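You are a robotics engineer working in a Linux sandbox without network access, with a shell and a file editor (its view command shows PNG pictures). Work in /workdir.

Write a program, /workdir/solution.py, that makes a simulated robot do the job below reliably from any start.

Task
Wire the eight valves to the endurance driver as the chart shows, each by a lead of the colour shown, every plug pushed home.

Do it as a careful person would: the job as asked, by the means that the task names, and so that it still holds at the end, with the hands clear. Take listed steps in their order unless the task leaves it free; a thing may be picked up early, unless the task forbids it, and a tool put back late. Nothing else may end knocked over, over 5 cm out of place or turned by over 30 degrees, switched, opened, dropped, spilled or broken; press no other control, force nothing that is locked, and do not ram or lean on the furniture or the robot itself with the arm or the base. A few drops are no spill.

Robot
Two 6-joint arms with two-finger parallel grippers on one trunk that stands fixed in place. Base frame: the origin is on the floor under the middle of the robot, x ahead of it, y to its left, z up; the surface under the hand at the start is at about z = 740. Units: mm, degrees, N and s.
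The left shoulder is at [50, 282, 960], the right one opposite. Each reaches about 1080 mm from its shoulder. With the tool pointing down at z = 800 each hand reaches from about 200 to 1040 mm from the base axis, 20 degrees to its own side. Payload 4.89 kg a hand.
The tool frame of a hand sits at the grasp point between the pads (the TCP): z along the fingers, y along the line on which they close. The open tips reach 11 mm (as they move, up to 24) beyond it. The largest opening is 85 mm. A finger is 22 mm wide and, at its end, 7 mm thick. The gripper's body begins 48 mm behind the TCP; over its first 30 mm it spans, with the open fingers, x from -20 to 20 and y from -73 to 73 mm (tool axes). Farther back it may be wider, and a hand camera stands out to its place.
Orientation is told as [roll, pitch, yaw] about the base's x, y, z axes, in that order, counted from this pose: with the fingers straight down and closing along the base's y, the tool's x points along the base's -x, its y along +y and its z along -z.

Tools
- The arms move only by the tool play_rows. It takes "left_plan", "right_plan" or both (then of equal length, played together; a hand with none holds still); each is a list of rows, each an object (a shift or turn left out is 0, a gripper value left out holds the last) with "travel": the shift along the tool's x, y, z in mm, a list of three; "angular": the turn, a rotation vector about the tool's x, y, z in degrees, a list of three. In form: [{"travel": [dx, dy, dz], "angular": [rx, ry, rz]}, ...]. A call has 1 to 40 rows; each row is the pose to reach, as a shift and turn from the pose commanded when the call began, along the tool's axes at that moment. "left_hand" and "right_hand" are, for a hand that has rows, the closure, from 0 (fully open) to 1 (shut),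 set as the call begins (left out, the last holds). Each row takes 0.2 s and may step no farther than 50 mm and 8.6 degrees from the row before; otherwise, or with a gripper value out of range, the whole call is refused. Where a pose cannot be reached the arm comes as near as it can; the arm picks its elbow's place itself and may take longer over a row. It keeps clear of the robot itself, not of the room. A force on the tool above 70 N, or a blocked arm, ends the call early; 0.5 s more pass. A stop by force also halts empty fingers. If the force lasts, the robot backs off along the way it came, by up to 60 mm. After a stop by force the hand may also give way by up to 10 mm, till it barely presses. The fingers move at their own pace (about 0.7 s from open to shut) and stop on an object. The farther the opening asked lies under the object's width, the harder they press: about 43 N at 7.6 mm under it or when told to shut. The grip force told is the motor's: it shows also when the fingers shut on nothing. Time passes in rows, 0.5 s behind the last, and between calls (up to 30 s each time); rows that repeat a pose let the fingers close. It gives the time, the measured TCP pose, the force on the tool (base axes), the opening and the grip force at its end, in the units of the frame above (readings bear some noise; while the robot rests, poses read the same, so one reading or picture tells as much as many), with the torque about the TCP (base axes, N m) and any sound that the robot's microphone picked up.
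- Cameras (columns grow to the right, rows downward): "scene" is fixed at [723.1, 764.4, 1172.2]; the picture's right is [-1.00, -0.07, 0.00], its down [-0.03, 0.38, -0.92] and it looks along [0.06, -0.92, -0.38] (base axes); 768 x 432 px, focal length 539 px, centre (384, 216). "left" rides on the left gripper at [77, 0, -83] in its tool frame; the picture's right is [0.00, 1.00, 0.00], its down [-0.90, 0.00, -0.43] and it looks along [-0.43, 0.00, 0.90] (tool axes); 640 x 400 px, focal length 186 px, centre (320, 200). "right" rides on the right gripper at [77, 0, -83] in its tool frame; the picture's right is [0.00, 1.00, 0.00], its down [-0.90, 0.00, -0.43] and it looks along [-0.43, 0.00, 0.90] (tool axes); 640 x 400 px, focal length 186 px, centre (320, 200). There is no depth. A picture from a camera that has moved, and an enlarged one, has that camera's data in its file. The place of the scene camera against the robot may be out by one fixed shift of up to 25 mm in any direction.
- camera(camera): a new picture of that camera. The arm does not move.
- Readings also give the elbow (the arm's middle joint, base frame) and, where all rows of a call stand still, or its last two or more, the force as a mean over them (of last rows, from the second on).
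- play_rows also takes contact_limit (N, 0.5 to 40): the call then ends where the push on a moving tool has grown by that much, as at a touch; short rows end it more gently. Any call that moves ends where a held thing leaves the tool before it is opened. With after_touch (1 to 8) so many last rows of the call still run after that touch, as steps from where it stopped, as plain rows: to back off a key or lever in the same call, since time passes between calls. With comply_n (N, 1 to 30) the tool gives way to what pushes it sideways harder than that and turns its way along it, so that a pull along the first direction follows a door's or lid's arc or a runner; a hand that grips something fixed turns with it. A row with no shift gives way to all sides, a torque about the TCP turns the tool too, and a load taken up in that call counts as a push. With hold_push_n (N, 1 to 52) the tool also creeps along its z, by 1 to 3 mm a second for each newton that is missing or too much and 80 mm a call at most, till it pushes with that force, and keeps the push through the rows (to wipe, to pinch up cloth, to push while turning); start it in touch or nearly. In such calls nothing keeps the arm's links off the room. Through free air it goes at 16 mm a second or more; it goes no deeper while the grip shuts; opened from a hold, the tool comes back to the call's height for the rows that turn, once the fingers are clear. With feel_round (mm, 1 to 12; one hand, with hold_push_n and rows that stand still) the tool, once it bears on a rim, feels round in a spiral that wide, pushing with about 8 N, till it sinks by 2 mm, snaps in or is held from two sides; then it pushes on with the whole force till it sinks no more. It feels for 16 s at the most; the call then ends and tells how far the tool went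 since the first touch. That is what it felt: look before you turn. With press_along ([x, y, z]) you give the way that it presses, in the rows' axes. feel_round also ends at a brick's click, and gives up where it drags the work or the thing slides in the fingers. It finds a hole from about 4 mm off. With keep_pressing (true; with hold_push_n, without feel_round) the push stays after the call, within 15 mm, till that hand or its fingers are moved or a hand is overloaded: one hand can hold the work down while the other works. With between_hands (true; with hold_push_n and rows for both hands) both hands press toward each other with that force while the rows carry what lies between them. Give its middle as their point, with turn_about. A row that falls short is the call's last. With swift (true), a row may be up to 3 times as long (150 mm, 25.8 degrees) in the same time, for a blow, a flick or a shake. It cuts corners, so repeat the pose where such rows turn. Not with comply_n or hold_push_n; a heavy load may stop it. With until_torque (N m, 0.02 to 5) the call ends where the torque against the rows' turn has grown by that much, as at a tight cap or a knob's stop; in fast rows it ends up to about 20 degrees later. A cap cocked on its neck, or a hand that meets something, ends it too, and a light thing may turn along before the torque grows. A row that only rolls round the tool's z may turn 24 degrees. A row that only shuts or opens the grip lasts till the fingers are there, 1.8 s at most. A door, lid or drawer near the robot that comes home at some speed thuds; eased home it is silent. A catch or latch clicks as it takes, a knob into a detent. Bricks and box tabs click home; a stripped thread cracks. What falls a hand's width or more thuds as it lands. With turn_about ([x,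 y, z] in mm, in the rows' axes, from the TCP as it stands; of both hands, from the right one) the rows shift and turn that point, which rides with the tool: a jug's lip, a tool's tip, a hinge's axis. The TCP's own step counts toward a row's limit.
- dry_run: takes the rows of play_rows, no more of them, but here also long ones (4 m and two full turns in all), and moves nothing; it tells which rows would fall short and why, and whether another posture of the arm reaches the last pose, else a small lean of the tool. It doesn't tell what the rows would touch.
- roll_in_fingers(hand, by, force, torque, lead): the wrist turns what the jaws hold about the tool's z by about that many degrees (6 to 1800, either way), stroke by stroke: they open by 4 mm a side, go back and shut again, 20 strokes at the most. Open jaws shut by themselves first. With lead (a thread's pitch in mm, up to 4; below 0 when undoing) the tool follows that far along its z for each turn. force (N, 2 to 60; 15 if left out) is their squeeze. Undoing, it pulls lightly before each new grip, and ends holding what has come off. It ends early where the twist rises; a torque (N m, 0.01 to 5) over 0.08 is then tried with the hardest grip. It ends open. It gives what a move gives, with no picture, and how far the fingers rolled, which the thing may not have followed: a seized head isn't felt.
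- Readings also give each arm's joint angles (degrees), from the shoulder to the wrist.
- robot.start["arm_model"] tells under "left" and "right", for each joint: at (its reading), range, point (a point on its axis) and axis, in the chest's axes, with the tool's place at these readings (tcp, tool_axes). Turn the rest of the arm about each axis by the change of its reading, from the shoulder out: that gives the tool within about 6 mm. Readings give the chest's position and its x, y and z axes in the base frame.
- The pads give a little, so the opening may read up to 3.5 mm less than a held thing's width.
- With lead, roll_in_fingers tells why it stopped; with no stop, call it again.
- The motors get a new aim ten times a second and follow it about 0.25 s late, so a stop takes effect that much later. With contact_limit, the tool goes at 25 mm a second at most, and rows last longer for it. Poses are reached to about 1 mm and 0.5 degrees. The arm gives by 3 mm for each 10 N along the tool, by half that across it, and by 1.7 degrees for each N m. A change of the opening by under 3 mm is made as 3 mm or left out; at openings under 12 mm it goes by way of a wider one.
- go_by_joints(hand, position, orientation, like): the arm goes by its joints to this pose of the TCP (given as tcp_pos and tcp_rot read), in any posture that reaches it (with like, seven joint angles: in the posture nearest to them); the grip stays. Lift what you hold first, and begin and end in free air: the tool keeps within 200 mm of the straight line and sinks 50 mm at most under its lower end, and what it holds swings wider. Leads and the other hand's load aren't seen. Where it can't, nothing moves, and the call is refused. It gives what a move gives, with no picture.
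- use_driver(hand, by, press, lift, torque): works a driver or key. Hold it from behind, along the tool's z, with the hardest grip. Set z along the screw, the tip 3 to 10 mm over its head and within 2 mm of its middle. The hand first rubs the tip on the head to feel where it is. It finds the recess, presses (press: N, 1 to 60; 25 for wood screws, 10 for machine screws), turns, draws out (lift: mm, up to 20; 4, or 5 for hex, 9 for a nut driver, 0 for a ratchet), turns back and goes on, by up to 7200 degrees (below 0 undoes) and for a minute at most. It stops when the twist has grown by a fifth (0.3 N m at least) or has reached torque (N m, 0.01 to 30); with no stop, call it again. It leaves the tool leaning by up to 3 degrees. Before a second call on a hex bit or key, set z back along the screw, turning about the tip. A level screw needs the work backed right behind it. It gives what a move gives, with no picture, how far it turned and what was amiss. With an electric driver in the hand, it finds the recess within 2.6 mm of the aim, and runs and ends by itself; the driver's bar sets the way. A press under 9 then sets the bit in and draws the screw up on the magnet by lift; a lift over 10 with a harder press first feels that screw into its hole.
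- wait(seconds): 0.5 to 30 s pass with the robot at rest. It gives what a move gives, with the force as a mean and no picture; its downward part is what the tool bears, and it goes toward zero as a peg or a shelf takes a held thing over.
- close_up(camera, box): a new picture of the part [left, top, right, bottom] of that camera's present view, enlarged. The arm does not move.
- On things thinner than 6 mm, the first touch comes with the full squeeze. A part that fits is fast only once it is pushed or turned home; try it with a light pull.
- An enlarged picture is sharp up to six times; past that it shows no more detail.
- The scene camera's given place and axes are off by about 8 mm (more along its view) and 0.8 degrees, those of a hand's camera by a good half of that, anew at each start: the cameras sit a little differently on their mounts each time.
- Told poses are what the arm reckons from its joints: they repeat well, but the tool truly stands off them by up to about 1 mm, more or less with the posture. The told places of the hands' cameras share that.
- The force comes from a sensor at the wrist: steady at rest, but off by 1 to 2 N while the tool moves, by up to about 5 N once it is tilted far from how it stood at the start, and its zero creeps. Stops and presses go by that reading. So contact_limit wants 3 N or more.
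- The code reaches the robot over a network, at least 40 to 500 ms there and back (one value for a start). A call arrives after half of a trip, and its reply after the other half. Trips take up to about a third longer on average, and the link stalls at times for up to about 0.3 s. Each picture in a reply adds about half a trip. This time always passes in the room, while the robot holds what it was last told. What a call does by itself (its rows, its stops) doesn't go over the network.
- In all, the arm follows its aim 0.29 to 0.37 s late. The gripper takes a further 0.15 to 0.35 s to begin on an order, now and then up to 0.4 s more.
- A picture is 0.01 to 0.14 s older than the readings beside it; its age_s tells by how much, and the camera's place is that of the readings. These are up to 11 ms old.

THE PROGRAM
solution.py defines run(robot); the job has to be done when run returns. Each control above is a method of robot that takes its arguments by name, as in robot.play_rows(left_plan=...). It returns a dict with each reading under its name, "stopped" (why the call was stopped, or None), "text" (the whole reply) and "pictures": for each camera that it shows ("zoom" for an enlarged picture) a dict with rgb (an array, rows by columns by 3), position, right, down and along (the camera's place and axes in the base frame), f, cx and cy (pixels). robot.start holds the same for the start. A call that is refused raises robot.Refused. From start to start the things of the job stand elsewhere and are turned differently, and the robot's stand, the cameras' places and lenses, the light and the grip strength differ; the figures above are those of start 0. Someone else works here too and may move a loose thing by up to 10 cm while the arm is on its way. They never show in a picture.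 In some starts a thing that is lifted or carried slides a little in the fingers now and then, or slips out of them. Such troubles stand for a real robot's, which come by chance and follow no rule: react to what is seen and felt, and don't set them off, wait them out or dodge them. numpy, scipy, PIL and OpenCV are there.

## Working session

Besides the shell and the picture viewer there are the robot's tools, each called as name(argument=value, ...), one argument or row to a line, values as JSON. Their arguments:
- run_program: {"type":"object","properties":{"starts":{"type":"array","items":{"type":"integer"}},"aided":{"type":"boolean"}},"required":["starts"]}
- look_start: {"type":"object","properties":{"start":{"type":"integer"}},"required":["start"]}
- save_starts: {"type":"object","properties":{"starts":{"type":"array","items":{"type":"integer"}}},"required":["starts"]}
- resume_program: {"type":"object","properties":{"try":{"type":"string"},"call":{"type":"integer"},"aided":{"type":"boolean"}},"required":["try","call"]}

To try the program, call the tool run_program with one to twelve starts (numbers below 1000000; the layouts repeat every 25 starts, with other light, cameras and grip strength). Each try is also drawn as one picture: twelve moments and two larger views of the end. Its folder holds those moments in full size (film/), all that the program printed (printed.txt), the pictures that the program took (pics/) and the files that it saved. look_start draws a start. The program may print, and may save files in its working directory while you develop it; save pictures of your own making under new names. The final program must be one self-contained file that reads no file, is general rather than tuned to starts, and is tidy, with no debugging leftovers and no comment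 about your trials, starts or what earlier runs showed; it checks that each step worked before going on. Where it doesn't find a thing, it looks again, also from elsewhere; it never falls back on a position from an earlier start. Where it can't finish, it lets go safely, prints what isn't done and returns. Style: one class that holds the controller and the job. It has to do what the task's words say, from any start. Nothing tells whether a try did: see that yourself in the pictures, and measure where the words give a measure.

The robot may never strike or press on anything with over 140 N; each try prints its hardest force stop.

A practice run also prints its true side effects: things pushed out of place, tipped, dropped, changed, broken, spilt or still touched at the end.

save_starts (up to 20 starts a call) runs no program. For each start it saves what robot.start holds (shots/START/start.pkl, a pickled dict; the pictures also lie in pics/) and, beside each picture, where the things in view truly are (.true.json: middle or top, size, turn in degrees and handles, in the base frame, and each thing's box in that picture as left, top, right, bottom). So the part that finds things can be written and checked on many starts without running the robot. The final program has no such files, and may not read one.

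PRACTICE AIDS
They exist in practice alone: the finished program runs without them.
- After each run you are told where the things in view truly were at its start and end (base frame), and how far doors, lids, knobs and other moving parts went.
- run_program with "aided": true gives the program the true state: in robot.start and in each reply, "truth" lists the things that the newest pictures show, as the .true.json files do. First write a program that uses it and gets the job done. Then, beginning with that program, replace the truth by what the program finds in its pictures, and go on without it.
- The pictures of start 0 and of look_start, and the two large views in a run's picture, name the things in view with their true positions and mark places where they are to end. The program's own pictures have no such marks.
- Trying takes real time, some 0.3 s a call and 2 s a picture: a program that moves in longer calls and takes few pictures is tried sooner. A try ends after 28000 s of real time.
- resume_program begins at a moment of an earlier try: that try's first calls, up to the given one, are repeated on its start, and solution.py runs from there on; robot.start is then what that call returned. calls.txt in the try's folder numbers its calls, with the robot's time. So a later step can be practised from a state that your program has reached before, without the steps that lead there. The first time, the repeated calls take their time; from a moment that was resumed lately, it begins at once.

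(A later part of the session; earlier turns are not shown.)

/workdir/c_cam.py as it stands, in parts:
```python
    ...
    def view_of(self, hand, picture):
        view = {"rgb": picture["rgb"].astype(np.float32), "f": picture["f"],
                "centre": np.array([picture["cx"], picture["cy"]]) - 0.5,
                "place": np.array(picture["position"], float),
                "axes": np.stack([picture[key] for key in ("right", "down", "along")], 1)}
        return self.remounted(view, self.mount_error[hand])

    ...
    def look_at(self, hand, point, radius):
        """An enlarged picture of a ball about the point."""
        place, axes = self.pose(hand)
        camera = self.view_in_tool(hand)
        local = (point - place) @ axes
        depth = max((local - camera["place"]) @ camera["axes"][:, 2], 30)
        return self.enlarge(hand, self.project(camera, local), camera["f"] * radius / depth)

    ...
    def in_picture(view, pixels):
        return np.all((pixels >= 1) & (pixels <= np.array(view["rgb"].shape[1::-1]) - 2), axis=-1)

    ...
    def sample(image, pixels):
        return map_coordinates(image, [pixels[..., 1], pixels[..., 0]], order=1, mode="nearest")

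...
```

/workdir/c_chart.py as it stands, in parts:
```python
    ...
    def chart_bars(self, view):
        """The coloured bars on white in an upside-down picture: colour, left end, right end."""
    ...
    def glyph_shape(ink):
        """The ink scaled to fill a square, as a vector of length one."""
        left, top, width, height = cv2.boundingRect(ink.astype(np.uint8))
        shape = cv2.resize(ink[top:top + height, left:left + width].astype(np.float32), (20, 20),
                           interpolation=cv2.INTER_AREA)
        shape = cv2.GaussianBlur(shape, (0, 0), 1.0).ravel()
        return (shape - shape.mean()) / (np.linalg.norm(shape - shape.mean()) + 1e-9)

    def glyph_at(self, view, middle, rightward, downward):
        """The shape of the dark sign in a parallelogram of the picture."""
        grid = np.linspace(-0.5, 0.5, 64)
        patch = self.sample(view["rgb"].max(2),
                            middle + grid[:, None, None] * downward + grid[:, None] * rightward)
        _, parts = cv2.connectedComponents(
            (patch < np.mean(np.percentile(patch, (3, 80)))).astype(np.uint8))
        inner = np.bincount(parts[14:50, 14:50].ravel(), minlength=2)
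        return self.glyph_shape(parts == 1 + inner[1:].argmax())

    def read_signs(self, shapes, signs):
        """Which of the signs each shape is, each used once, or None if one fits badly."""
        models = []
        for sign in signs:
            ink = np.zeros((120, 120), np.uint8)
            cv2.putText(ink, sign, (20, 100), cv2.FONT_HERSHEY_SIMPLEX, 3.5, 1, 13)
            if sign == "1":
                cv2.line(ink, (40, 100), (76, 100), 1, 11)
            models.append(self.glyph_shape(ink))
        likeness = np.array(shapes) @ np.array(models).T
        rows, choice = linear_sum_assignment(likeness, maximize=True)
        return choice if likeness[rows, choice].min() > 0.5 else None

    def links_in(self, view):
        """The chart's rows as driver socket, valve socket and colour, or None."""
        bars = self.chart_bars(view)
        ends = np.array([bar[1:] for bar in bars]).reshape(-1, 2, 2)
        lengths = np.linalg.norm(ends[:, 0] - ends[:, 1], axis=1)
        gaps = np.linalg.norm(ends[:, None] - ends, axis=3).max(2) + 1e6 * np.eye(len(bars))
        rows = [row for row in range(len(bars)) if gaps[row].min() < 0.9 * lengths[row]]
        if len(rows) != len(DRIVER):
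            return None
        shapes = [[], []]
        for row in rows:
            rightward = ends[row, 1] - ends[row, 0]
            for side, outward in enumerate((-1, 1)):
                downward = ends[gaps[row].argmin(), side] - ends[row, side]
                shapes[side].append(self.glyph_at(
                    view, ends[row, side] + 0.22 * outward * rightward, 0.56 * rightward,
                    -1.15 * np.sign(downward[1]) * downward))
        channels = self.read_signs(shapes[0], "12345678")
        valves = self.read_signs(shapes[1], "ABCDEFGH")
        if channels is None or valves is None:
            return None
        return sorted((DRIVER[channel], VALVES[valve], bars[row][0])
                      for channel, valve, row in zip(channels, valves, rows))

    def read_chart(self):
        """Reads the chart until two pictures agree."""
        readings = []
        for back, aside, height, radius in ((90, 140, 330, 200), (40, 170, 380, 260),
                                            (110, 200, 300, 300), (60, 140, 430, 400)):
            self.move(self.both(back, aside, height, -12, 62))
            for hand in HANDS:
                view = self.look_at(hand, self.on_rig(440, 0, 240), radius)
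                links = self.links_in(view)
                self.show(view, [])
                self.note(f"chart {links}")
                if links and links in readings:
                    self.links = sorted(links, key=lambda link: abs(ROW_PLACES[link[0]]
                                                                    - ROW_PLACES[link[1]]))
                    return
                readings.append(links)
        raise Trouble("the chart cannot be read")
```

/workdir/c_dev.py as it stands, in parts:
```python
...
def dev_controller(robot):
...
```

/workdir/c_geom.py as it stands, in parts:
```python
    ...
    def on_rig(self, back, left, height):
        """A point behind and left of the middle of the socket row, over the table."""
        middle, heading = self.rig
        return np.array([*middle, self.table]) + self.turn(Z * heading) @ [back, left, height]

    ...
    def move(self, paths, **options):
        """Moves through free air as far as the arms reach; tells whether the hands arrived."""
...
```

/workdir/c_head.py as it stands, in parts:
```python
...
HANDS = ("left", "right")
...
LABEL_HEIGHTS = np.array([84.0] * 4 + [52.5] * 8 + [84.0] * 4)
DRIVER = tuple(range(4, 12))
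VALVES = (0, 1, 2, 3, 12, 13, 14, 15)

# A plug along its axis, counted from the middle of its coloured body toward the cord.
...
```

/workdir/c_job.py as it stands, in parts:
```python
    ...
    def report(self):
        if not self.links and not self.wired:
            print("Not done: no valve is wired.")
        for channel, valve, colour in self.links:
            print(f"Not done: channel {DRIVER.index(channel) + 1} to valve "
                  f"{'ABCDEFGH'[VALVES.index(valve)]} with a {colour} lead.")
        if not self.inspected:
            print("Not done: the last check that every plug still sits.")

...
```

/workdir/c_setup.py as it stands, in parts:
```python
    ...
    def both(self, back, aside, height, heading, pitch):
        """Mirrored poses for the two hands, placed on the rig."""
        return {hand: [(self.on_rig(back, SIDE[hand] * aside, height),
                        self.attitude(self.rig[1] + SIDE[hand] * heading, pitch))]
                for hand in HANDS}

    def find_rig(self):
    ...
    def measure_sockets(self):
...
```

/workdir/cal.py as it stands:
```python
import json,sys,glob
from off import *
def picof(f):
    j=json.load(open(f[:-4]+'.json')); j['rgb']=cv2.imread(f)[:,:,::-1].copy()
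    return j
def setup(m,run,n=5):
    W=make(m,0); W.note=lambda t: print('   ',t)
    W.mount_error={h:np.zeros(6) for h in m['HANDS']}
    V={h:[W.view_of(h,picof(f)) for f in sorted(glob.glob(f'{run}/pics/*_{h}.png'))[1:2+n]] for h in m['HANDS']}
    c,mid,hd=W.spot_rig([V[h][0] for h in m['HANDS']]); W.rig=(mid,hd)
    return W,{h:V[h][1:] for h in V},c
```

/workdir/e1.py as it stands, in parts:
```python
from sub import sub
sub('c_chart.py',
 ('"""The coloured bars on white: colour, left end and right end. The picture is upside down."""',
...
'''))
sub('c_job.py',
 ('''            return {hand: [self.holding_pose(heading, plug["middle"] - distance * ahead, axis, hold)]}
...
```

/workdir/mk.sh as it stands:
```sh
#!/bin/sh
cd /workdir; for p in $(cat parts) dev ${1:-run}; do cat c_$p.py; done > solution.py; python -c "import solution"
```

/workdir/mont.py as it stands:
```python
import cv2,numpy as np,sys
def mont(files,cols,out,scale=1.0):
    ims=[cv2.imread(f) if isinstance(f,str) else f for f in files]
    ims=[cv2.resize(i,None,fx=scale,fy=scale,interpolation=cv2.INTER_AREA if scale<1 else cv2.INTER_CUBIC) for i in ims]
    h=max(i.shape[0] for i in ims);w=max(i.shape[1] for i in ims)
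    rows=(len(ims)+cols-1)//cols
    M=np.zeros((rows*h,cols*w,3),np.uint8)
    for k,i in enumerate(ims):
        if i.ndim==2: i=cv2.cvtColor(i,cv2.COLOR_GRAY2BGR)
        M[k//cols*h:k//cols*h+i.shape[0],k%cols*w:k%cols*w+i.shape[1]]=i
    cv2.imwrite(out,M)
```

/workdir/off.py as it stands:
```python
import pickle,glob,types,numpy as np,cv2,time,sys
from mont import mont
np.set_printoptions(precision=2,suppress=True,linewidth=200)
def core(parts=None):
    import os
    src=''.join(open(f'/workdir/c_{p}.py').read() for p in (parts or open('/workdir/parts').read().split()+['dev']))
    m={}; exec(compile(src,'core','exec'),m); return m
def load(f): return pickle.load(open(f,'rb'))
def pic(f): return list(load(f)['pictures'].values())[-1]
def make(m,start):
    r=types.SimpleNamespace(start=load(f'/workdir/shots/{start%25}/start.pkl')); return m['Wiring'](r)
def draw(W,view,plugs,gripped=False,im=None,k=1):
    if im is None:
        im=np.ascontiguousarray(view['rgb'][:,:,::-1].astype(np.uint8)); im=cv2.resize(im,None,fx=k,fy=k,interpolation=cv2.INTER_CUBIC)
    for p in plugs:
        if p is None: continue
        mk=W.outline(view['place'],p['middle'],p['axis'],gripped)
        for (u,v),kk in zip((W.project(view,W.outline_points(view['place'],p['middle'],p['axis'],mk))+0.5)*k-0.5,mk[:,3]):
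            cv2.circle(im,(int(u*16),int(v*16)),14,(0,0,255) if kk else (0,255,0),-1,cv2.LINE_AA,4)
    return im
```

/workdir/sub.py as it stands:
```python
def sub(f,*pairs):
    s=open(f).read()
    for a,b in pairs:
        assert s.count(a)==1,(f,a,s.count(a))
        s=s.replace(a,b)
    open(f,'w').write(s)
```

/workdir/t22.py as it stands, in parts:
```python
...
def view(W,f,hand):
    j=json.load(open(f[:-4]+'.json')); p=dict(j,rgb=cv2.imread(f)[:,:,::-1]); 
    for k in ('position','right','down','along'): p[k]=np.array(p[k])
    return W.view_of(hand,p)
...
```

View /workdir/v/a.png

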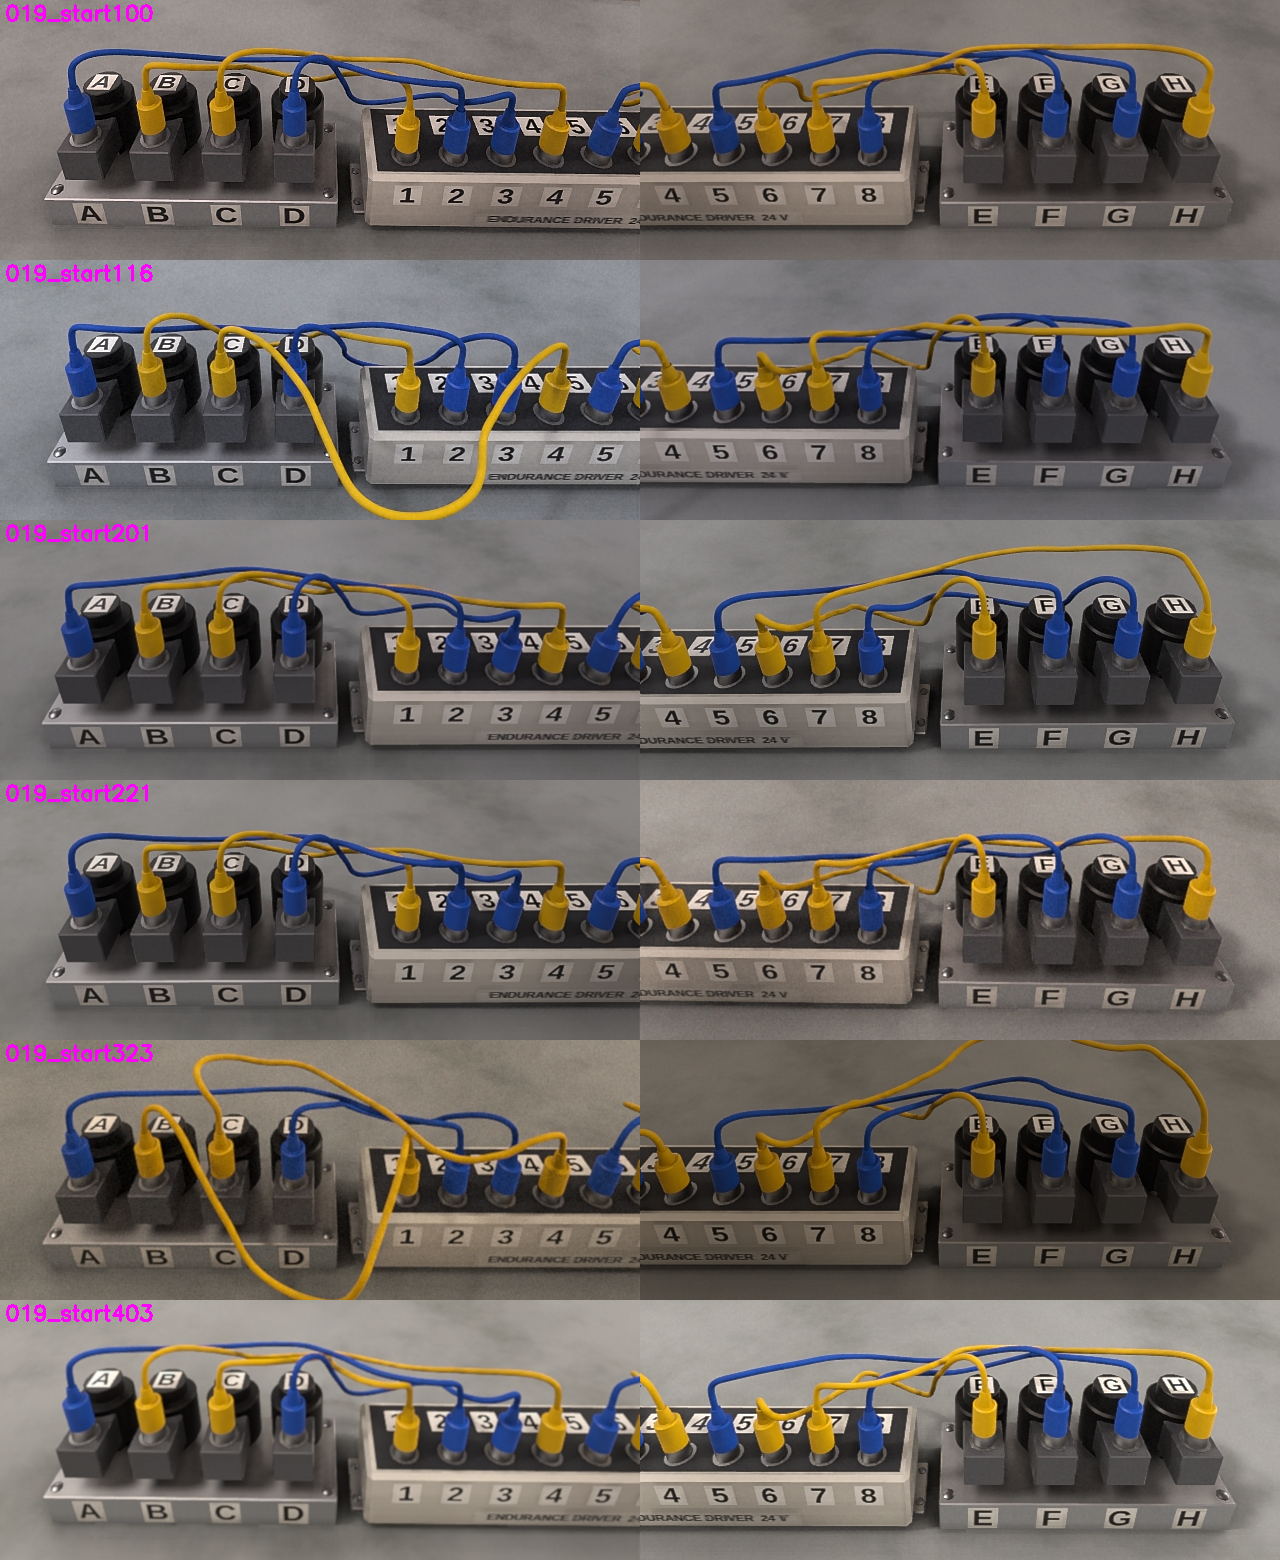

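View /workdir/v/b.png

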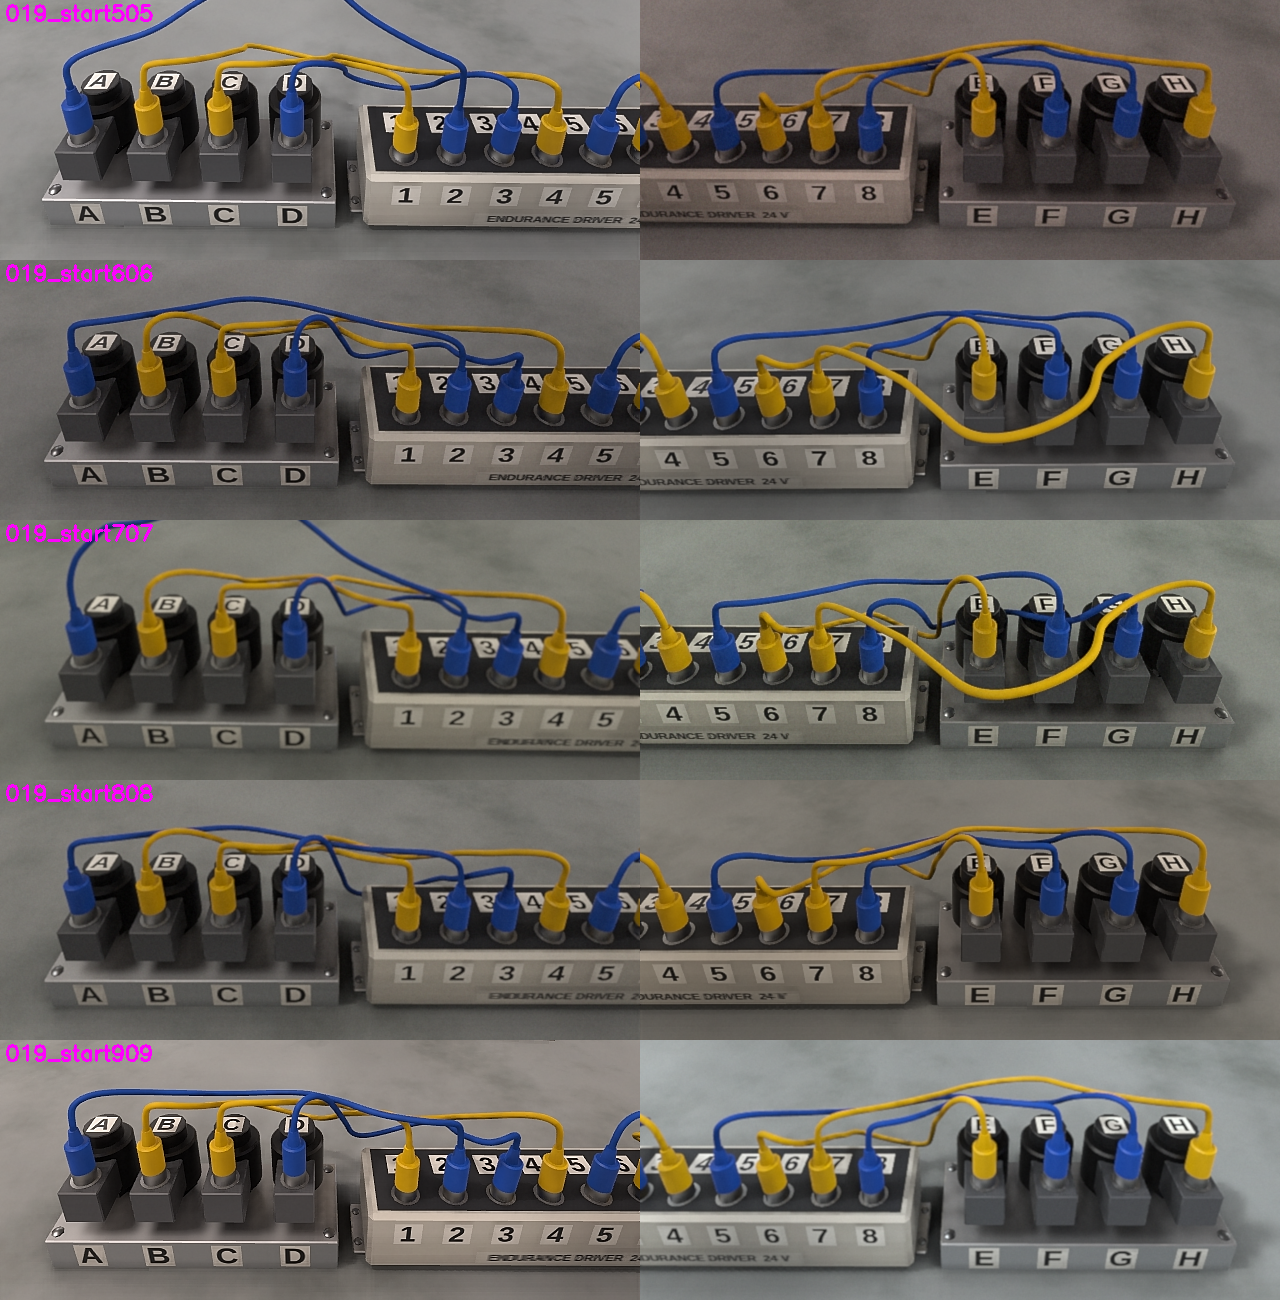

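```bash
cd /workdir && cat > t29.py <<'EOF'
from cal import *
m=core(); W=make(m,0); W.mount_error={h:np.zeros(6) for h in m['HANDS']}
TRUE=[(4,1,'yellow'),(5,0,'blue'),(6,3,'blue'),(7,2,'yellow'),(8,13,'blue'),(9,12,'yellow'),(10,15,'yellow'),(11,14,'blue')]
import scipy.optimize as so
lk=[]
def lsa(l,maximize):
    r,c=so.linear_sum_assignment(l,maximize=True); s=l[r,c]
    l2=l.copy(); l2[r,c]=-1
    lk.append((round(s.min(),2),round((s-l2.max(1)).min(),2))); return r,c
m['linear_sum_assignment']=lsa
bad=[]
for run in sorted(glob.glob('runs/01[6-9]_*'))+sorted(glob.glob('runs/02*')):
    fs=sorted(glob.glob(run+'/pics/*_zoom.png'),key=lambda f:int(f.split('/')[-1].split('_')[0]))[:8]
    out=''
    for f in fs:
        p=picof(f)
        if p['along'][2]<-0.35: break
        v=W.view_of('left',p); lk.clear(); L=W.links_in(v)
        out+=f" | {'ok' if L==TRUE else ('NONE' if L is None else 'WRONG')} b{len(W.chart_bars(v))} {np.array(lk).ravel()}"
        if L!=TRUE: bad.append(f)
    print(run[5:],out)
print(bad)
mont([np.ascontiguousarray(cv2.imread(f)[::-1,::-1]) for f in bad[:8]],2,'v/a.png')
EOF
python t29.py
```

```text
016_start0  | NONE b9 [ 0.73  0.09  0.05 -0.31] | NONE b8 [ 0.67  0.06  0.28 -0.47] | NONE b11 [] | ok b10 [0.71 0.07 0.87 0.11] | ok b8 [0.69 0.07 0.86 0.1 ]
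016_start3  | ok b9 [0.7  0.06 0.84 0.11] | ok b8 [0.68 0.06 0.85 0.11]
016_start4  | WRONG b10 [ 0.66  0.07  0.56 -0.14] | NONE b8 [ 0.68  0.08  0.25 -0.51] | NONE b11 [] | ok b10 [0.71 0.07 0.86 0.11] | ok b10 [0.65 0.02 0.89 0.09]
016_start7  | ok b9 [0.69 0.05 0.86 0.11] | ok b8 [0.66 0.02 0.85 0.1 ]
016_start8  | NONE b11 [] | NONE b8 [ 0.7   0.05  0.09 -0.33] | NONE b11 [] | ok b9 [0.64 0.05 0.85 0.11] | ok b10 [0.7  0.06 0.87 0.1 ]
016_start9  | ok b9 [0.69 0.06 0.85 0.1 ] | ok b8 [0.69 0.05 0.8  0.12]
017_start11  | ok b9 [0.61 0.07 0.87 0.11] | ok b8 [0.67 0.06 0.86 0.11]
017_start12  | ok b10 [0.7  0.07 0.88 0.1 ] | NONE b8 [ 0.7   0.05  0.07 -0.18] | NONE b12 [] | ok b8 [0.64 0.04 0.83 0.13]
017_start13  | ok b9 [0.71 0.06 0.82 0.1 ] | ok b8 [0.66 0.05 0.86 0.14]
017_start14  | ok b10 [0.68 0.05 0.87 0.09] | NONE b9 [ 0.67  0.04 -0.14 -0.37] | NONE b11 [] | ok b9 [0.67 0.06 0.87 0.11]
017_start15  | ok b10 [0.69 0.08 0.88 0.11] | NONE b9 [0.71 0.08 0.29 0.1 ] | NONE b11 [] | ok b9 [0.71 0.06 0.85 0.12]
017_start16  | ok b10 [0.67 0.04 0.88 0.11] | NONE b8 [ 0.7   0.08  0.21 -0.04] | NONE b11 [] | ok b8 [0.66 0.06 0.86 0.12]
017_start17  | ok b10 [0.69 0.05 0.88 0.1 ] | WRONG b8 [ 0.69  0.09  0.63 -0.15] | NONE b11 [] | ok b9 [0.72 0.09 0.84 0.09]
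017_start18  | ok b9 [0.71 0.08 0.85 0.09] | ok b8 [0.72 0.09 0.87 0.12]
017_start19  | NONE b9 [ 0.02 -0.06  0.89  0.12] | ok b8 [0.67 0.04 0.84 0.12] | NONE b10 [] | ok b8 [0.71 0.08 0.86 0.12]
017_start20  | ok b9 [0.66 0.06 0.86 0.1 ] | NONE b8 [ 0.67  0.04  0.4  -0.32] | NONE b11 [] | ok b8 [0.71 0.06 0.86 0.13]
017_start21  | ok b9 [0.66 0.06 0.87 0.1 ] | ok b8 [0.66 0.07 0.85 0.1 ]
017_start22  | ok b9 [0.69 0.06 0.86 0.1 ] | ok b8 [0.72 0.09 0.86 0.11]
018_start10  | ok b9 [0.66 0.05 0.87 0.11] | ok b8 [0.7  0.07 0.79 0.12]
018_start16  | ok b10 [0.71 0.05 0.85 0.09] | ok b8 [0.65 0.06 0.86 0.11]
018_start21  | ok b9 [0.62 0.05 0.85 0.11] | ok b8 [0.67 0.05 0.85 0.12]
018_start23  | ok b9 [0.69 0.06 0.88 0.11] | ok b8 [0.68 0.06 0.87 0.1 ]
018_start24  | ok b10 [0.65 0.05 0.85 0.12] | NONE b9 [ 0.66  0.03  0.34 -0.01] | NONE b11 [] | ok b10 [0.71 0.07 0.85 0.11]
018_start4  | WRONG b10 [ 0.69  0.07  0.51 -0.14] | NONE b8 [ 0.7   0.06  0.23 -0.53] | NONE b11 [] | ok b10 [0.7  0.07 0.86 0.11] | ok b10 [0.71 0.06 0.89 0.11]
019_start100  | NONE b9 [ 0.7   0.09  0.06 -0.44] | NONE b8 [ 0.7   0.06  0.28 -0.49] | NONE b11 [] | ok b10 [0.7  0.06 0.84 0.1 ] | ok b10 [0.68 0.07 0.86 0.1 ]
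019_start116  | ok b10 [0.68 0.04 0.83 0.11] | ok b8 [0.66 0.04 0.86 0.1 ]
019_start201  | ok b9 [0.67 0.05 0.87 0.1 ] | ok b8 [0.66 0.05 0.85 0.13]
019_start221  | ok b9 [0.67 0.07 0.88 0.1 ] | ok b8 [0.66 0.05 0.85 0.11]
019_start302 
019_start323  | ok b10 [0.65 0.07 0.84 0.09] | ok b8 [0.68 0.08 0.88 0.1 ]
019_start403  | NONE b11 [] | ok b8 [0.7  0.09 0.82 0.1 ] | NONE b11 [] | ok b8 [0.71 0.06 0.86 0.11]
019_start505  | ok b9 [0.7  0.05 0.85 0.11] | ok b8 [0.7  0.05 0.83 0.11]
019_start606  | ok b10 [0.69 0.07 0.83 0.11] | ok b8 [0.7  0.05 0.86 0.11]
019_start707  | ok b9 [0.7  0.06 0.86 0.1 ] | ok b8 [0.68 0.06 0.86 0.11]
019_start808  | ok b10 [0.69 0.06 0.86 0.1 ] | NONE b8 [ 0.66  0.05  0.12 -0.36] | NONE b11 [] | ok b9 [0.7  0.07 0.88 0.1 ]
019_start909  | ok b9 [0.71 0.08 0.87 0.1 ] | ok b8 [0.67 0.07 0.87 0.11]
['runs/016_start0/pics/023_zoom.png', 'runs/016_start0/pics/024_zoom.png', 'runs/016_start0/pics/027_zoom.png', 'runs/016_start4/pics/023_zoom.png', 'runs/016_start4/pics/024_zoom.png', 'runs/016_start4/pics/027_zoom.png', 'runs/016_start8/pics/023_zoom.png', 'runs/016_start8/pics/024_zoom.png', 'runs/016_start8/pics/026_zoom.png', 'runs/017_start12/pics/024_zoom.png', 'runs/017_start12/pics/027_zoom.png', 'runs/017_start14/pics/024_zoom.png', 'runs/017_start14/pics/027_zoom.png', 'runs/017_start15/pics/024_zoom.png', 'runs/017_start15/pics/026_zoom.png', 'runs/017_start16/pics/024_zoom.png', 'runs/017_start16/pics/027_zoom.png', 'runs/017_start17/pics/024_zoom.png', 'runs/017_start17/pics/027_zoom.png', 'runs/017_start19/pics/023_zoom.png', 'runs/017_start19/pics/027_zoom.png', 'runs/017_start20/pics/024_zoom.png', 'runs/017_start20/pics/027_zoom.png', 'runs/018_start24/pics/024_zoom.png', 'runs/018_start24/pics/026_zoom.png', 'runs/018_start4/pics/023_zoom.png',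 'runs/018_start4/pics/024_zoom.png', 'runs/018_start4/pics/027_zoom.png', 'runs/019_start100/pics/023_zoom.png', 'runs/019_start100/pics/024_zoom.png', 'runs/019_start100/pics/027_zoom.png', 'runs/019_start403/pics/023_zoom.png', 'runs/019_start403/pics/027_zoom.png', 'runs/019_start808/pics/024_zoom.png', 'runs/019_start808/pics/027_zoom.png']
```

```bash
cd /workdir && python -c "
from mont import mont
import cv2,numpy as np
fs=['runs/016_start0/pics/023_zoom.png', 'runs/016_start0/pics/024_zoom.png', 'runs/016_start0/pics/027_zoom.png', 'runs/016_start4/pics/023_zoom.png', 'runs/016_start4/pics/024_zoom.png','runs/017_start17/pics/024_zoom.png','runs/017_start19/pics/023_zoom.png','runs/019_start403/pics/023_zoom.png']
mont([np.ascontiguousarray(cv2.resize(cv2.imread(f),(640,400))[::-1,::-1]) for f in fs],2,'v/a.png')"
```

```text
(no output)
```

View /workdir/v/a.png

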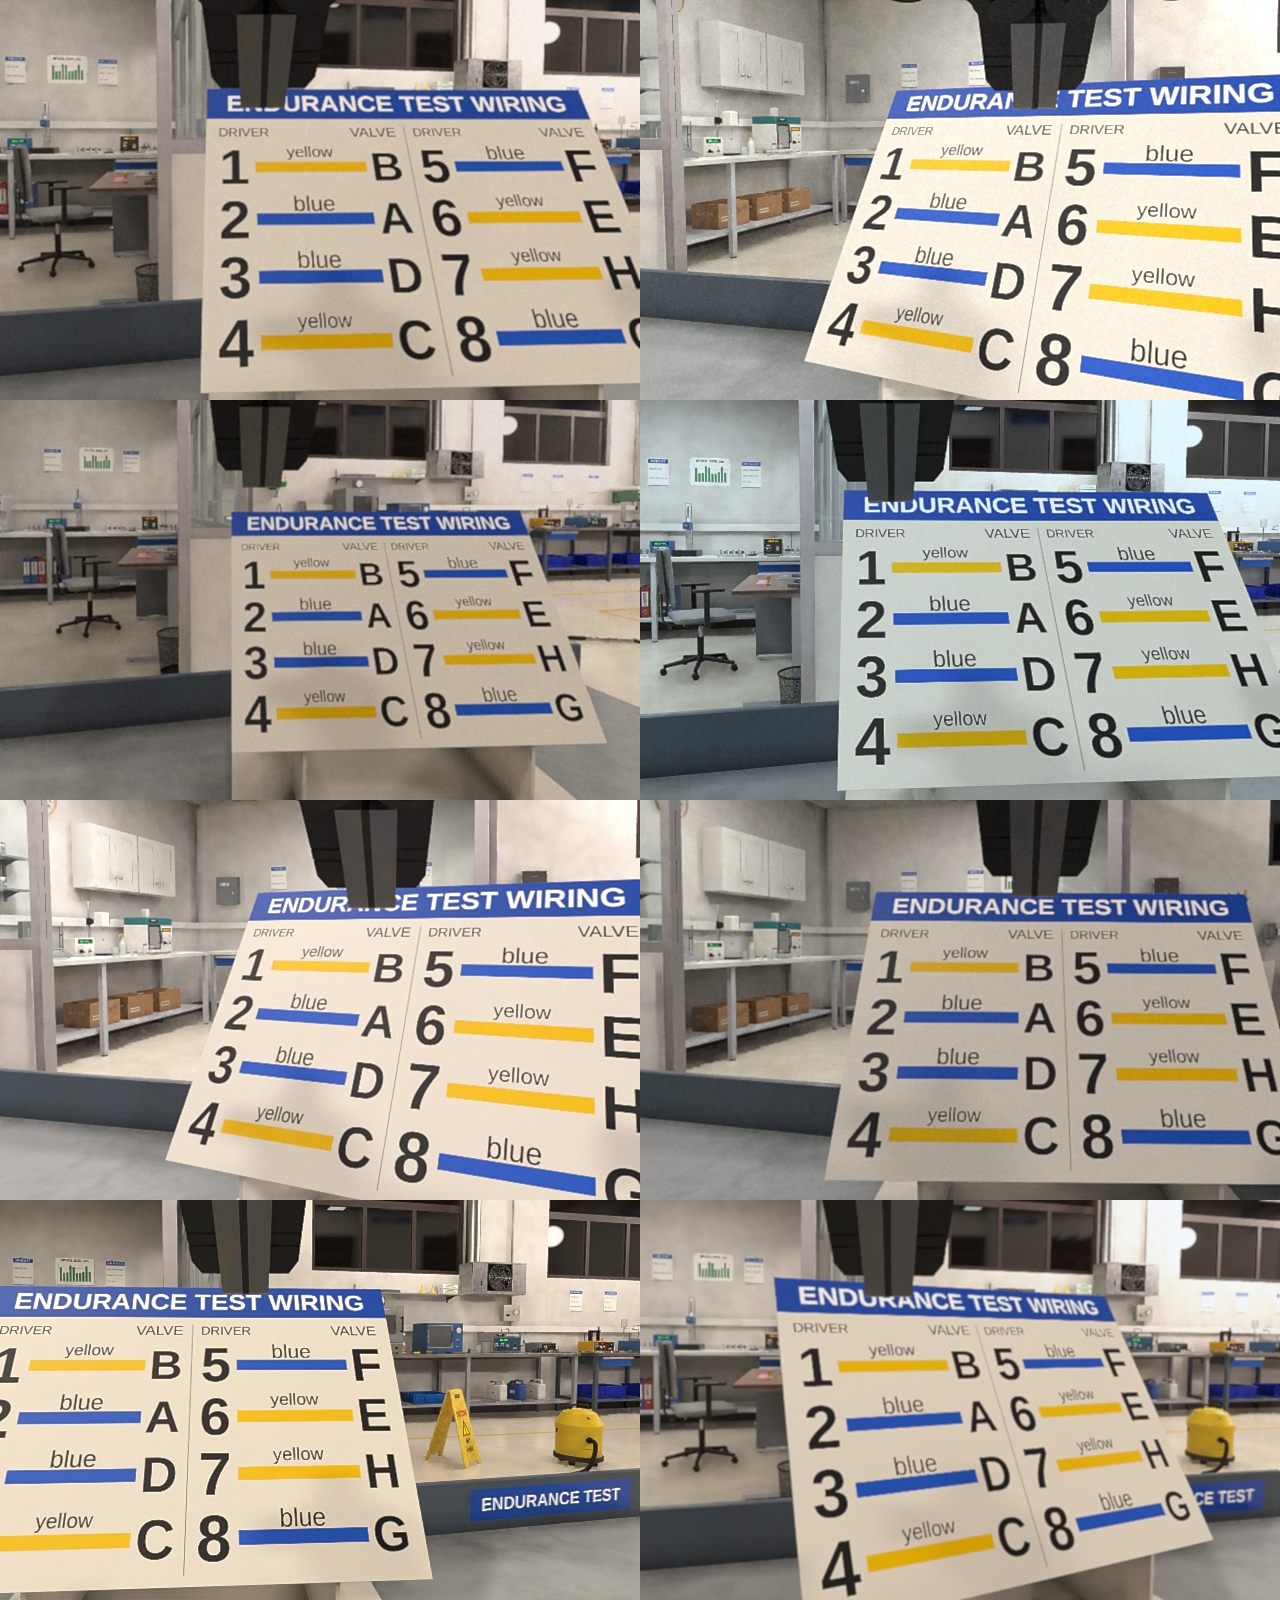

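```bash
cd /workdir && cat > e4.py <<'EOF'
from sub import sub
sub('c_chart.py',
 ('''        """The shape of the dark sign in a parallelogram of the picture."""
        grid = np.linspace(-0.5, 0.5, 64)
        patch = self.sample(view["rgb"].max(2),
                            middle + grid[:, None, None] * downward + grid[:, None] * rightward)
''','''        """The shape of the dark sign in a parallelogram of the picture; blank if cut off."""
        grid = np.linspace(-0.5, 0.5, 64)
        pixels = middle + grid[:, None, None] * downward + grid[:, None] * rightward
        patch = self.sample(view["rgb"].max(2), pixels)
'''),
 ('''        return self.glyph_shape(parts == 1 + inner[1:].argmax())
''','''        ink = parts == 1 + inner[1:].argmax()
        return self.glyph_shape(ink) * self.in_picture(view, pixels[ink]).all()
'''),
 ('''        bars = self.chart_bars(view)
        ends = np.array([bar[1:] for bar in bars]).reshape(-1, 2, 2)
''','''        bars = self.chart_bars(view)
        ends = np.array([bar[1:] for bar in bars]).reshape(-1, 2, 2)
'''),
 ('''        rows = [row for row in range(len(bars)) if gaps[row].min() < 0.9 * lengths[row]]
        if len(rows) != len(DRIVER):
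''','''        rows = [row for row in np.argsort(-lengths)
                if gaps[row].min() < 0.9 * lengths[row]][:len(DRIVER)]
        if len(rows) < len(DRIVER):
'''),
 ('''((90, 140, 330, 200), (40, 170, 380, 260),
                                            (110, 200, 300, 300), (60, 140, 430, 400)):''',
  '''((60, 150, 370, 300), (90, 140, 330, 340),
                                            (110, 200, 300, 380), (60, 140, 430, 450)):'''))
EOF
python e4.py && python t29.py | cut -c1-200
```

```text
016_start0  | NONE b9 [0.73 0.09 0.   0.  ] | NONE b8 [0.67 0.06 0.   0.  ] | ok b11 [0.69 0.06 0.85 0.11] | ok b10 [0.71 0.07 0.87 0.11] | ok b8 [0.69 0.07 0.86 0.1 ]
016_start3  | ok b9 [0.7  0.06 0.84 0.11] | ok b8 [0.68 0.06 0.85 0.11]
016_start4  | NONE b10 [0.66 0.07 0.   0.  ] | NONE b8 [0.68 0.08 0.   0.  ] | ok b11 [0.65 0.05 0.82 0.11] | ok b10 [0.71 0.07 0.86 0.11] | ok b10 [0.65 0.02 0.89 0.09]
016_start7  | ok b9 [0.69 0.05 0.86 0.11] | ok b8 [0.66 0.02 0.85 0.1 ]
016_start8  | ok b11 [0.69 0.07 0.86 0.1 ] | NONE b8 [0.7  0.05 0.   0.  ] | ok b11 [0.7  0.06 0.84 0.1 ] | ok b9 [0.64 0.05 0.85 0.11] | ok b10 [0.7  0.06 0.87 0.1 ]
016_start9  | ok b9 [0.69 0.06 0.85 0.1 ] | ok b8 [0.69 0.05 0.8  0.12]
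017_start11  | NONE b9 [0.   0.   0.87 0.11] | ok b8 [0.67 0.06 0.86 0.11]
017_start12  | ok b10 [0.7  0.07 0.88 0.1 ] | NONE b8 [0.7  0.05 0.   0.  ] | NONE b12 [-0.07 -0.33 -0.22 -0.44] | ok b8 [0.64 0.04 0.83 0.13]
017_start13  | ok b9 [0.71 0.06 0.82 0.1 ] | ok b8 [0.66 0.05 0.86 0.14]
017_start14  | ok b10 [0.68 0.05 0.87 0.09] | NONE b9 [0.67 0.04 0.   0.  ] | NONE b11 [-0.06 -0.24 -0.27 -0.55] | ok b9 [0.67 0.06 0.87 0.11]
017_start15  | ok b10 [0.69 0.08 0.88 0.11] | NONE b9 [0.71 0.08 0.   0.  ] | ok b11 [0.69 0.07 0.86 0.1 ] | ok b9 [0.71 0.06 0.85 0.12]
017_start16  | ok b10 [0.67 0.04 0.88 0.11] | NONE b8 [0.7  0.08 0.   0.  ] | ok b11 [0.65 0.04 0.85 0.11] | ok b8 [0.66 0.06 0.86 0.12]
017_start17  | ok b10 [0.69 0.05 0.88 0.1 ] | NONE b8 [0.69 0.09 0.   0.  ] | NONE b11 [-0.1  -0.29 -0.36 -0.8 ] | ok b9 [0.72 0.09 0.84 0.09]
017_start18  | ok b9 [0.71 0.08 0.85 0.09] | ok b8 [0.72 0.09 0.87 0.12]
017_start19  | NONE b9 [ 0.   -0.06  0.89  0.12] | ok b8 [0.67 0.04 0.84 0.12] | ok b10 [0.67 0.06 0.89 0.12] | ok b8 [0.71 0.08 0.86 0.12]
017_start20  | ok b9 [0.66 0.06 0.86 0.1 ] | NONE b8 [0.67 0.04 0.   0.  ] | ok b11 [0.71 0.08 0.86 0.11] | ok b8 [0.71 0.06 0.86 0.13]
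017_start21  | NONE b9 [0.   0.   0.87 0.1 ] | ok b8 [0.66 0.07 0.85 0.1 ]
017_start22  | ok b9 [0.69 0.06 0.86 0.1 ] | ok b8 [0.72 0.09 0.86 0.11]
018_start10  | ok b9 [0.66 0.05 0.87 0.11] | ok b8 [0.7  0.07 0.79 0.12]
018_start16  | ok b10 [0.71 0.05 0.85 0.09] | ok b8 [0.65 0.06 0.86 0.11]
018_start21  | NONE b9 [0.   0.   0.85 0.11] | ok b8 [0.67 0.05 0.85 0.12]
018_start23  | NONE b9 [0.   0.   0.88 0.11] | ok b8 [0.68 0.06 0.87 0.1 ]
018_start24  | ok b10 [0.65 0.05 0.85 0.12] | NONE b9 [0.66 0.03 0.   0.  ] | ok b11 [0.69 0.07 0.83 0.1 ] | ok b10 [0.71 0.07 0.85 0.11]
018_start4  | NONE b10 [0.69 0.07 0.   0.  ] | NONE b8 [0.7  0.06 0.   0.  ] | ok b11 [0.72 0.07 0.87 0.1 ] | ok b10 [0.7  0.07 0.86 0.11] | ok b10 [0.71 0.06 0.89 0.11]
019_start100  | NONE b9 [0.7  0.09 0.   0.  ] | NONE b8 [0.7  0.06 0.   0.  ] | ok b11 [0.64 0.09 0.86 0.11] | ok b10 [0.7  0.06 0.84 0.1 ] | ok b10 [0.68 0.07 0.86 0.1 ]
019_start116  | ok b10 [0.68 0.04 0.83 0.11] | ok b8 [0.66 0.04 0.86 0.1 ]
019_start201  | ok b9 [0.67 0.05 0.87 0.1 ] | ok b8 [0.66 0.05 0.85 0.13]
019_start221  | NONE b9 [0.   0.   0.88 0.1 ] | ok b8 [0.66 0.05 0.85 0.11]
019_start302 
019_start323  | NONE b10 [0.   0.   0.84 0.09] | ok b8 [0.68 0.08 0.88 0.1 ]
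019_start403  | ok b11 [0.69 0.06 0.87 0.1 ] | ok b8 [0.7  0.09 0.82 0.1 ] | ok b11 [0.66 0.05 0.87 0.1 ] | ok b8 [0.71 0.06 0.86 0.11]
019_start505  | ok b9 [0.7  0.05 0.85 0.11] | ok b8 [0.7  0.05 0.83 0.11]
019_start606  | ok b10 [0.69 0.07 0.83 0.11] | ok b8 [0.7  0.05 0.86 0.11]
019_start707  | ok b9 [0.7  0.06 0.86 0.1 ] | ok b8 [0.68 0.06 0.86 0.11]
019_start808  | ok b10 [0.69 0.06 0.86 0.1 ] | NONE b8 [0.66 0.05 0.   0.  ] | ok b11 [0.68 0.06 0.85 0.1 ] | ok b9 [0.7  0.07 0.88 0.1 ]
019_start909  | ok b9 [0.71 0.08 0.87 0.1 ] | NONE b8 [0.67 0.07 0.   0.  ]
['runs/016_start0/pics/023_zoom.png', 'runs/016_start0/pics/024_zoom.png', 'runs/016_start4/pics/023_zoom.png', 'runs/016_start4/pics/024_zoom.png', 'runs/016_start8/pics/024_zoom.png', 'runs/017_star
```

```bash
cd /workdir && python - <<'EOF'
s=open('c_chart.py').read()
a=s.index('    def read_signs'); b=s.index('    def read_chart')
s=s[:a]+'''    def sign_models(self, signs):
        """The shapes of the signs, one in each column."""
        models = []
        for sign in signs:
            ink = np.zeros((120, 120), np.uint8)
            cv2.putText(ink, sign, (20, 100), cv2.FONT_HERSHEY_SIMPLEX, 3.5, 1, 13)
            if sign == "1":
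                cv2.line(ink, (40, 100), (76, 100), 1, 11)
            models.append(self.glyph_shape(ink))
        return np.array(models).T

    def links_in(self, view):
        """The chart's rows as driver socket, valve socket and colour, or None."""
        bars = self.chart_bars(view)
        if len(bars) < len(DRIVER):
            return None
        models = self.sign_models(CHANNEL_NAMES), self.sign_models(VALVE_NAMES)
        ends = np.array([bar[1:] for bar in bars])
        gaps = np.linalg.norm(ends[:, None] - ends, axis=3).max(2) + 1e6 * np.eye(len(bars))
        likeness = np.zeros((2, len(bars), len(DRIVER)))
        for row, neighbour in enumerate(gaps.argmin(1)):
            rightward = ends[row, 1] - ends[row, 0]
            if gaps[row, neighbour] < 0.9 * np.linalg.norm(rightward):
                for side, outward in enumerate((-1, 1)):
                    downward = ends[neighbour, side] - ends[row, side]
                    likeness[side, row] = self.glyph_at(
                        view, ends[row, side] + 0.22 * outward * rightward, 0.56 * rightward,
                        -1.15 * np.sign(downward[1]) * downward) @ models[side]
        rows = np.argsort(-likeness.max(2).min(0))[:len(DRIVER)]
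        channels, valves = [linear_sum_assignment(-table[rows])[1] for table in likeness]
        if min(likeness[0, rows, channels].min(), likeness[1, rows, valves].min()) < 0.5:
            return None
        return sorted((DRIVER[channel], VALVES[valve], bars[row][0])
                      for channel, valve, row in zip(channels, valves, rows))

'''+s[b:]
open('c_chart.py','w').write(s)
from sub import sub
sub('c_head.py',('''DRIVER = tuple(range(4, 12))
VALVES = (0, 1, 2, 3, 12, 13, 14, 15)
''','''DRIVER, CHANNEL_NAMES = tuple(range(4, 12)), "12345678"
VALVES, VALVE_NAMES = (0, 1, 2, 3, 12, 13, 14, 15), "ABCDEFGH"
'''))
sub('c_job.py',('''            print(f"Not done: channel {DRIVER.index(channel) + 1} to valve "
                  f"{'ABCDEFGH'[VALVES.index(valve)]} with a {colour} lead.")
''','''            print(f"Not done: channel {CHANNEL_NAMES[DRIVER.index(channel)]} to valve "
                  f"{VALVE_NAMES[VALVES.index(valve)]} with a {colour} lead.")
'''))
s=open('t29.py').read()
s=s.replace('''def lsa(l,maximize):
    r,c=so.linear_sum_assignment(l,maximize=True); s=l[r,c]''','''def lsa(l):
    l=-l
    r,c=so.linear_sum_assignment(l,maximize=True); s=l[r,c]''')
open('t29.py','w').write(s)
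EOF
python t29.py | cut -c1-200 | grep -v "NONE b[0-9]* \[0\.[0-9 ]* 0\.[0-9 ]* 0\.  " | head -40
cat > c_pre.py <<'EOF'


def run(robot):
    W = dev_controller(robot)
    W.show = lambda *a: None
    W.note = print
    W.find_rig()
    W.measure_sockets()
    TRUE = [(4,1,'yellow'),(5,0,'blue'),(6,3,'blue'),(7,2,'yellow'),(8,13,'blue'),(9,12,'yellow'),(10,15,'yellow'),(11,14,'blue')]
    out = []
    for back, aside, height, radius in ((60, 150, 370, 300), (90, 140, 330, 340), (110, 200, 300, 380), (60, 140, 430, 450)):
        W.move(W.both(back, aside, height, -12, 62))
        for hand in HANDS:
            L = W.links_in(W.look_at(hand, W.on_rig(440, 0, 240), radius))
            out.append('ok' if L == TRUE else 'NONE' if L is None else 'WRONG')
    print(out)
EOF
./mk.sh pre
```

```text
016_start3  | ok b9 [0.7  0.06 0.84 0.11] | ok b8 [0.68 0.06 0.85 0.11]
016_start7  | ok b9 [0.69 0.05 0.86 0.11] | ok b8 [0.66 0.02 0.85 0.1 ]
016_start9  | ok b9 [0.69 0.06 0.85 0.1 ] | ok b8 [0.69 0.05 0.8  0.12]
017_start11  | NONE b9 [0.   0.   0.87 0.11] | ok b8 [0.67 0.06 0.86 0.11]
017_start13  | ok b9 [0.71 0.06 0.82 0.1 ] | ok b8 [0.66 0.05 0.86 0.14]
017_start18  | ok b9 [0.71 0.08 0.85 0.09] | ok b8 [0.72 0.09 0.87 0.12]
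017_start19  | NONE b9 [ 0.   -0.06  0.89  0.12] | ok b8 [0.67 0.04 0.84 0.12] | ok b10 [0.67 0.06 0.89 0.12] | ok b8 [0.71 0.08 0.86 0.12]
017_start21  | NONE b9 [0.   0.   0.87 0.1 ] | ok b8 [0.66 0.07 0.85 0.1 ]
017_start22  | ok b9 [0.69 0.06 0.86 0.1 ] | ok b8 [0.72 0.09 0.86 0.11]
018_start10  | ok b9 [0.66 0.05 0.87 0.11] | ok b8 [0.7  0.07 0.79 0.12]
018_start16  | ok b10 [0.71 0.05 0.85 0.09] | ok b8 [0.65 0.06 0.86 0.11]
018_start21  | NONE b9 [0.   0.   0.85 0.11] | ok b8 [0.67 0.05 0.85 0.12]
018_start23  | NONE b9 [0.   0.   0.88 0.11] | ok b8 [0.68 0.06 0.87 0.1 ]
019_start116  | ok b10 [0.68 0.04 0.83 0.11] | ok b8 [0.66 0.04 0.86 0.1 ]
019_start201  | ok b9 [0.67 0.05 0.87 0.1 ] | ok b8 [0.66 0.05 0.85 0.13]
019_start221  | NONE b9 [0.   0.   0.88 0.1 ] | ok b8 [0.66 0.05 0.85 0.11]
019_start302 
019_start323  | NONE b10 [0.   0.   0.84 0.09] | ok b8 [0.68 0.08 0.88 0.1 ]
019_start403  | ok b11 [0.69 0.06 0.87 0.1 ] | ok b8 [0.7  0.09 0.82 0.1 ] | ok b11 [0.66 0.05 0.87 0.1 ] | ok b8 [0.71 0.06 0.86 0.11]
019_start505  | ok b9 [0.7  0.05 0.85 0.11] | ok b8 [0.7  0.05 0.83 0.11]
019_start606  | ok b10 [0.69 0.07 0.83 0.11] | ok b8 [0.7  0.05 0.86 0.11]
019_start707  | ok b9 [0.7  0.06 0.86 0.1 ] | ok b8 [0.68 0.06 0.86 0.11]
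['runs/016_start0/pics/023_zoom.png', 'runs/016_start0/pics/024_zoom.png', 'runs/016_start4/pics/023_zoom.png', 'runs/016_start4/pics/024_zoom.png', 'runs/016_start8/pics/024_zoom.png', 'runs/017_star
```

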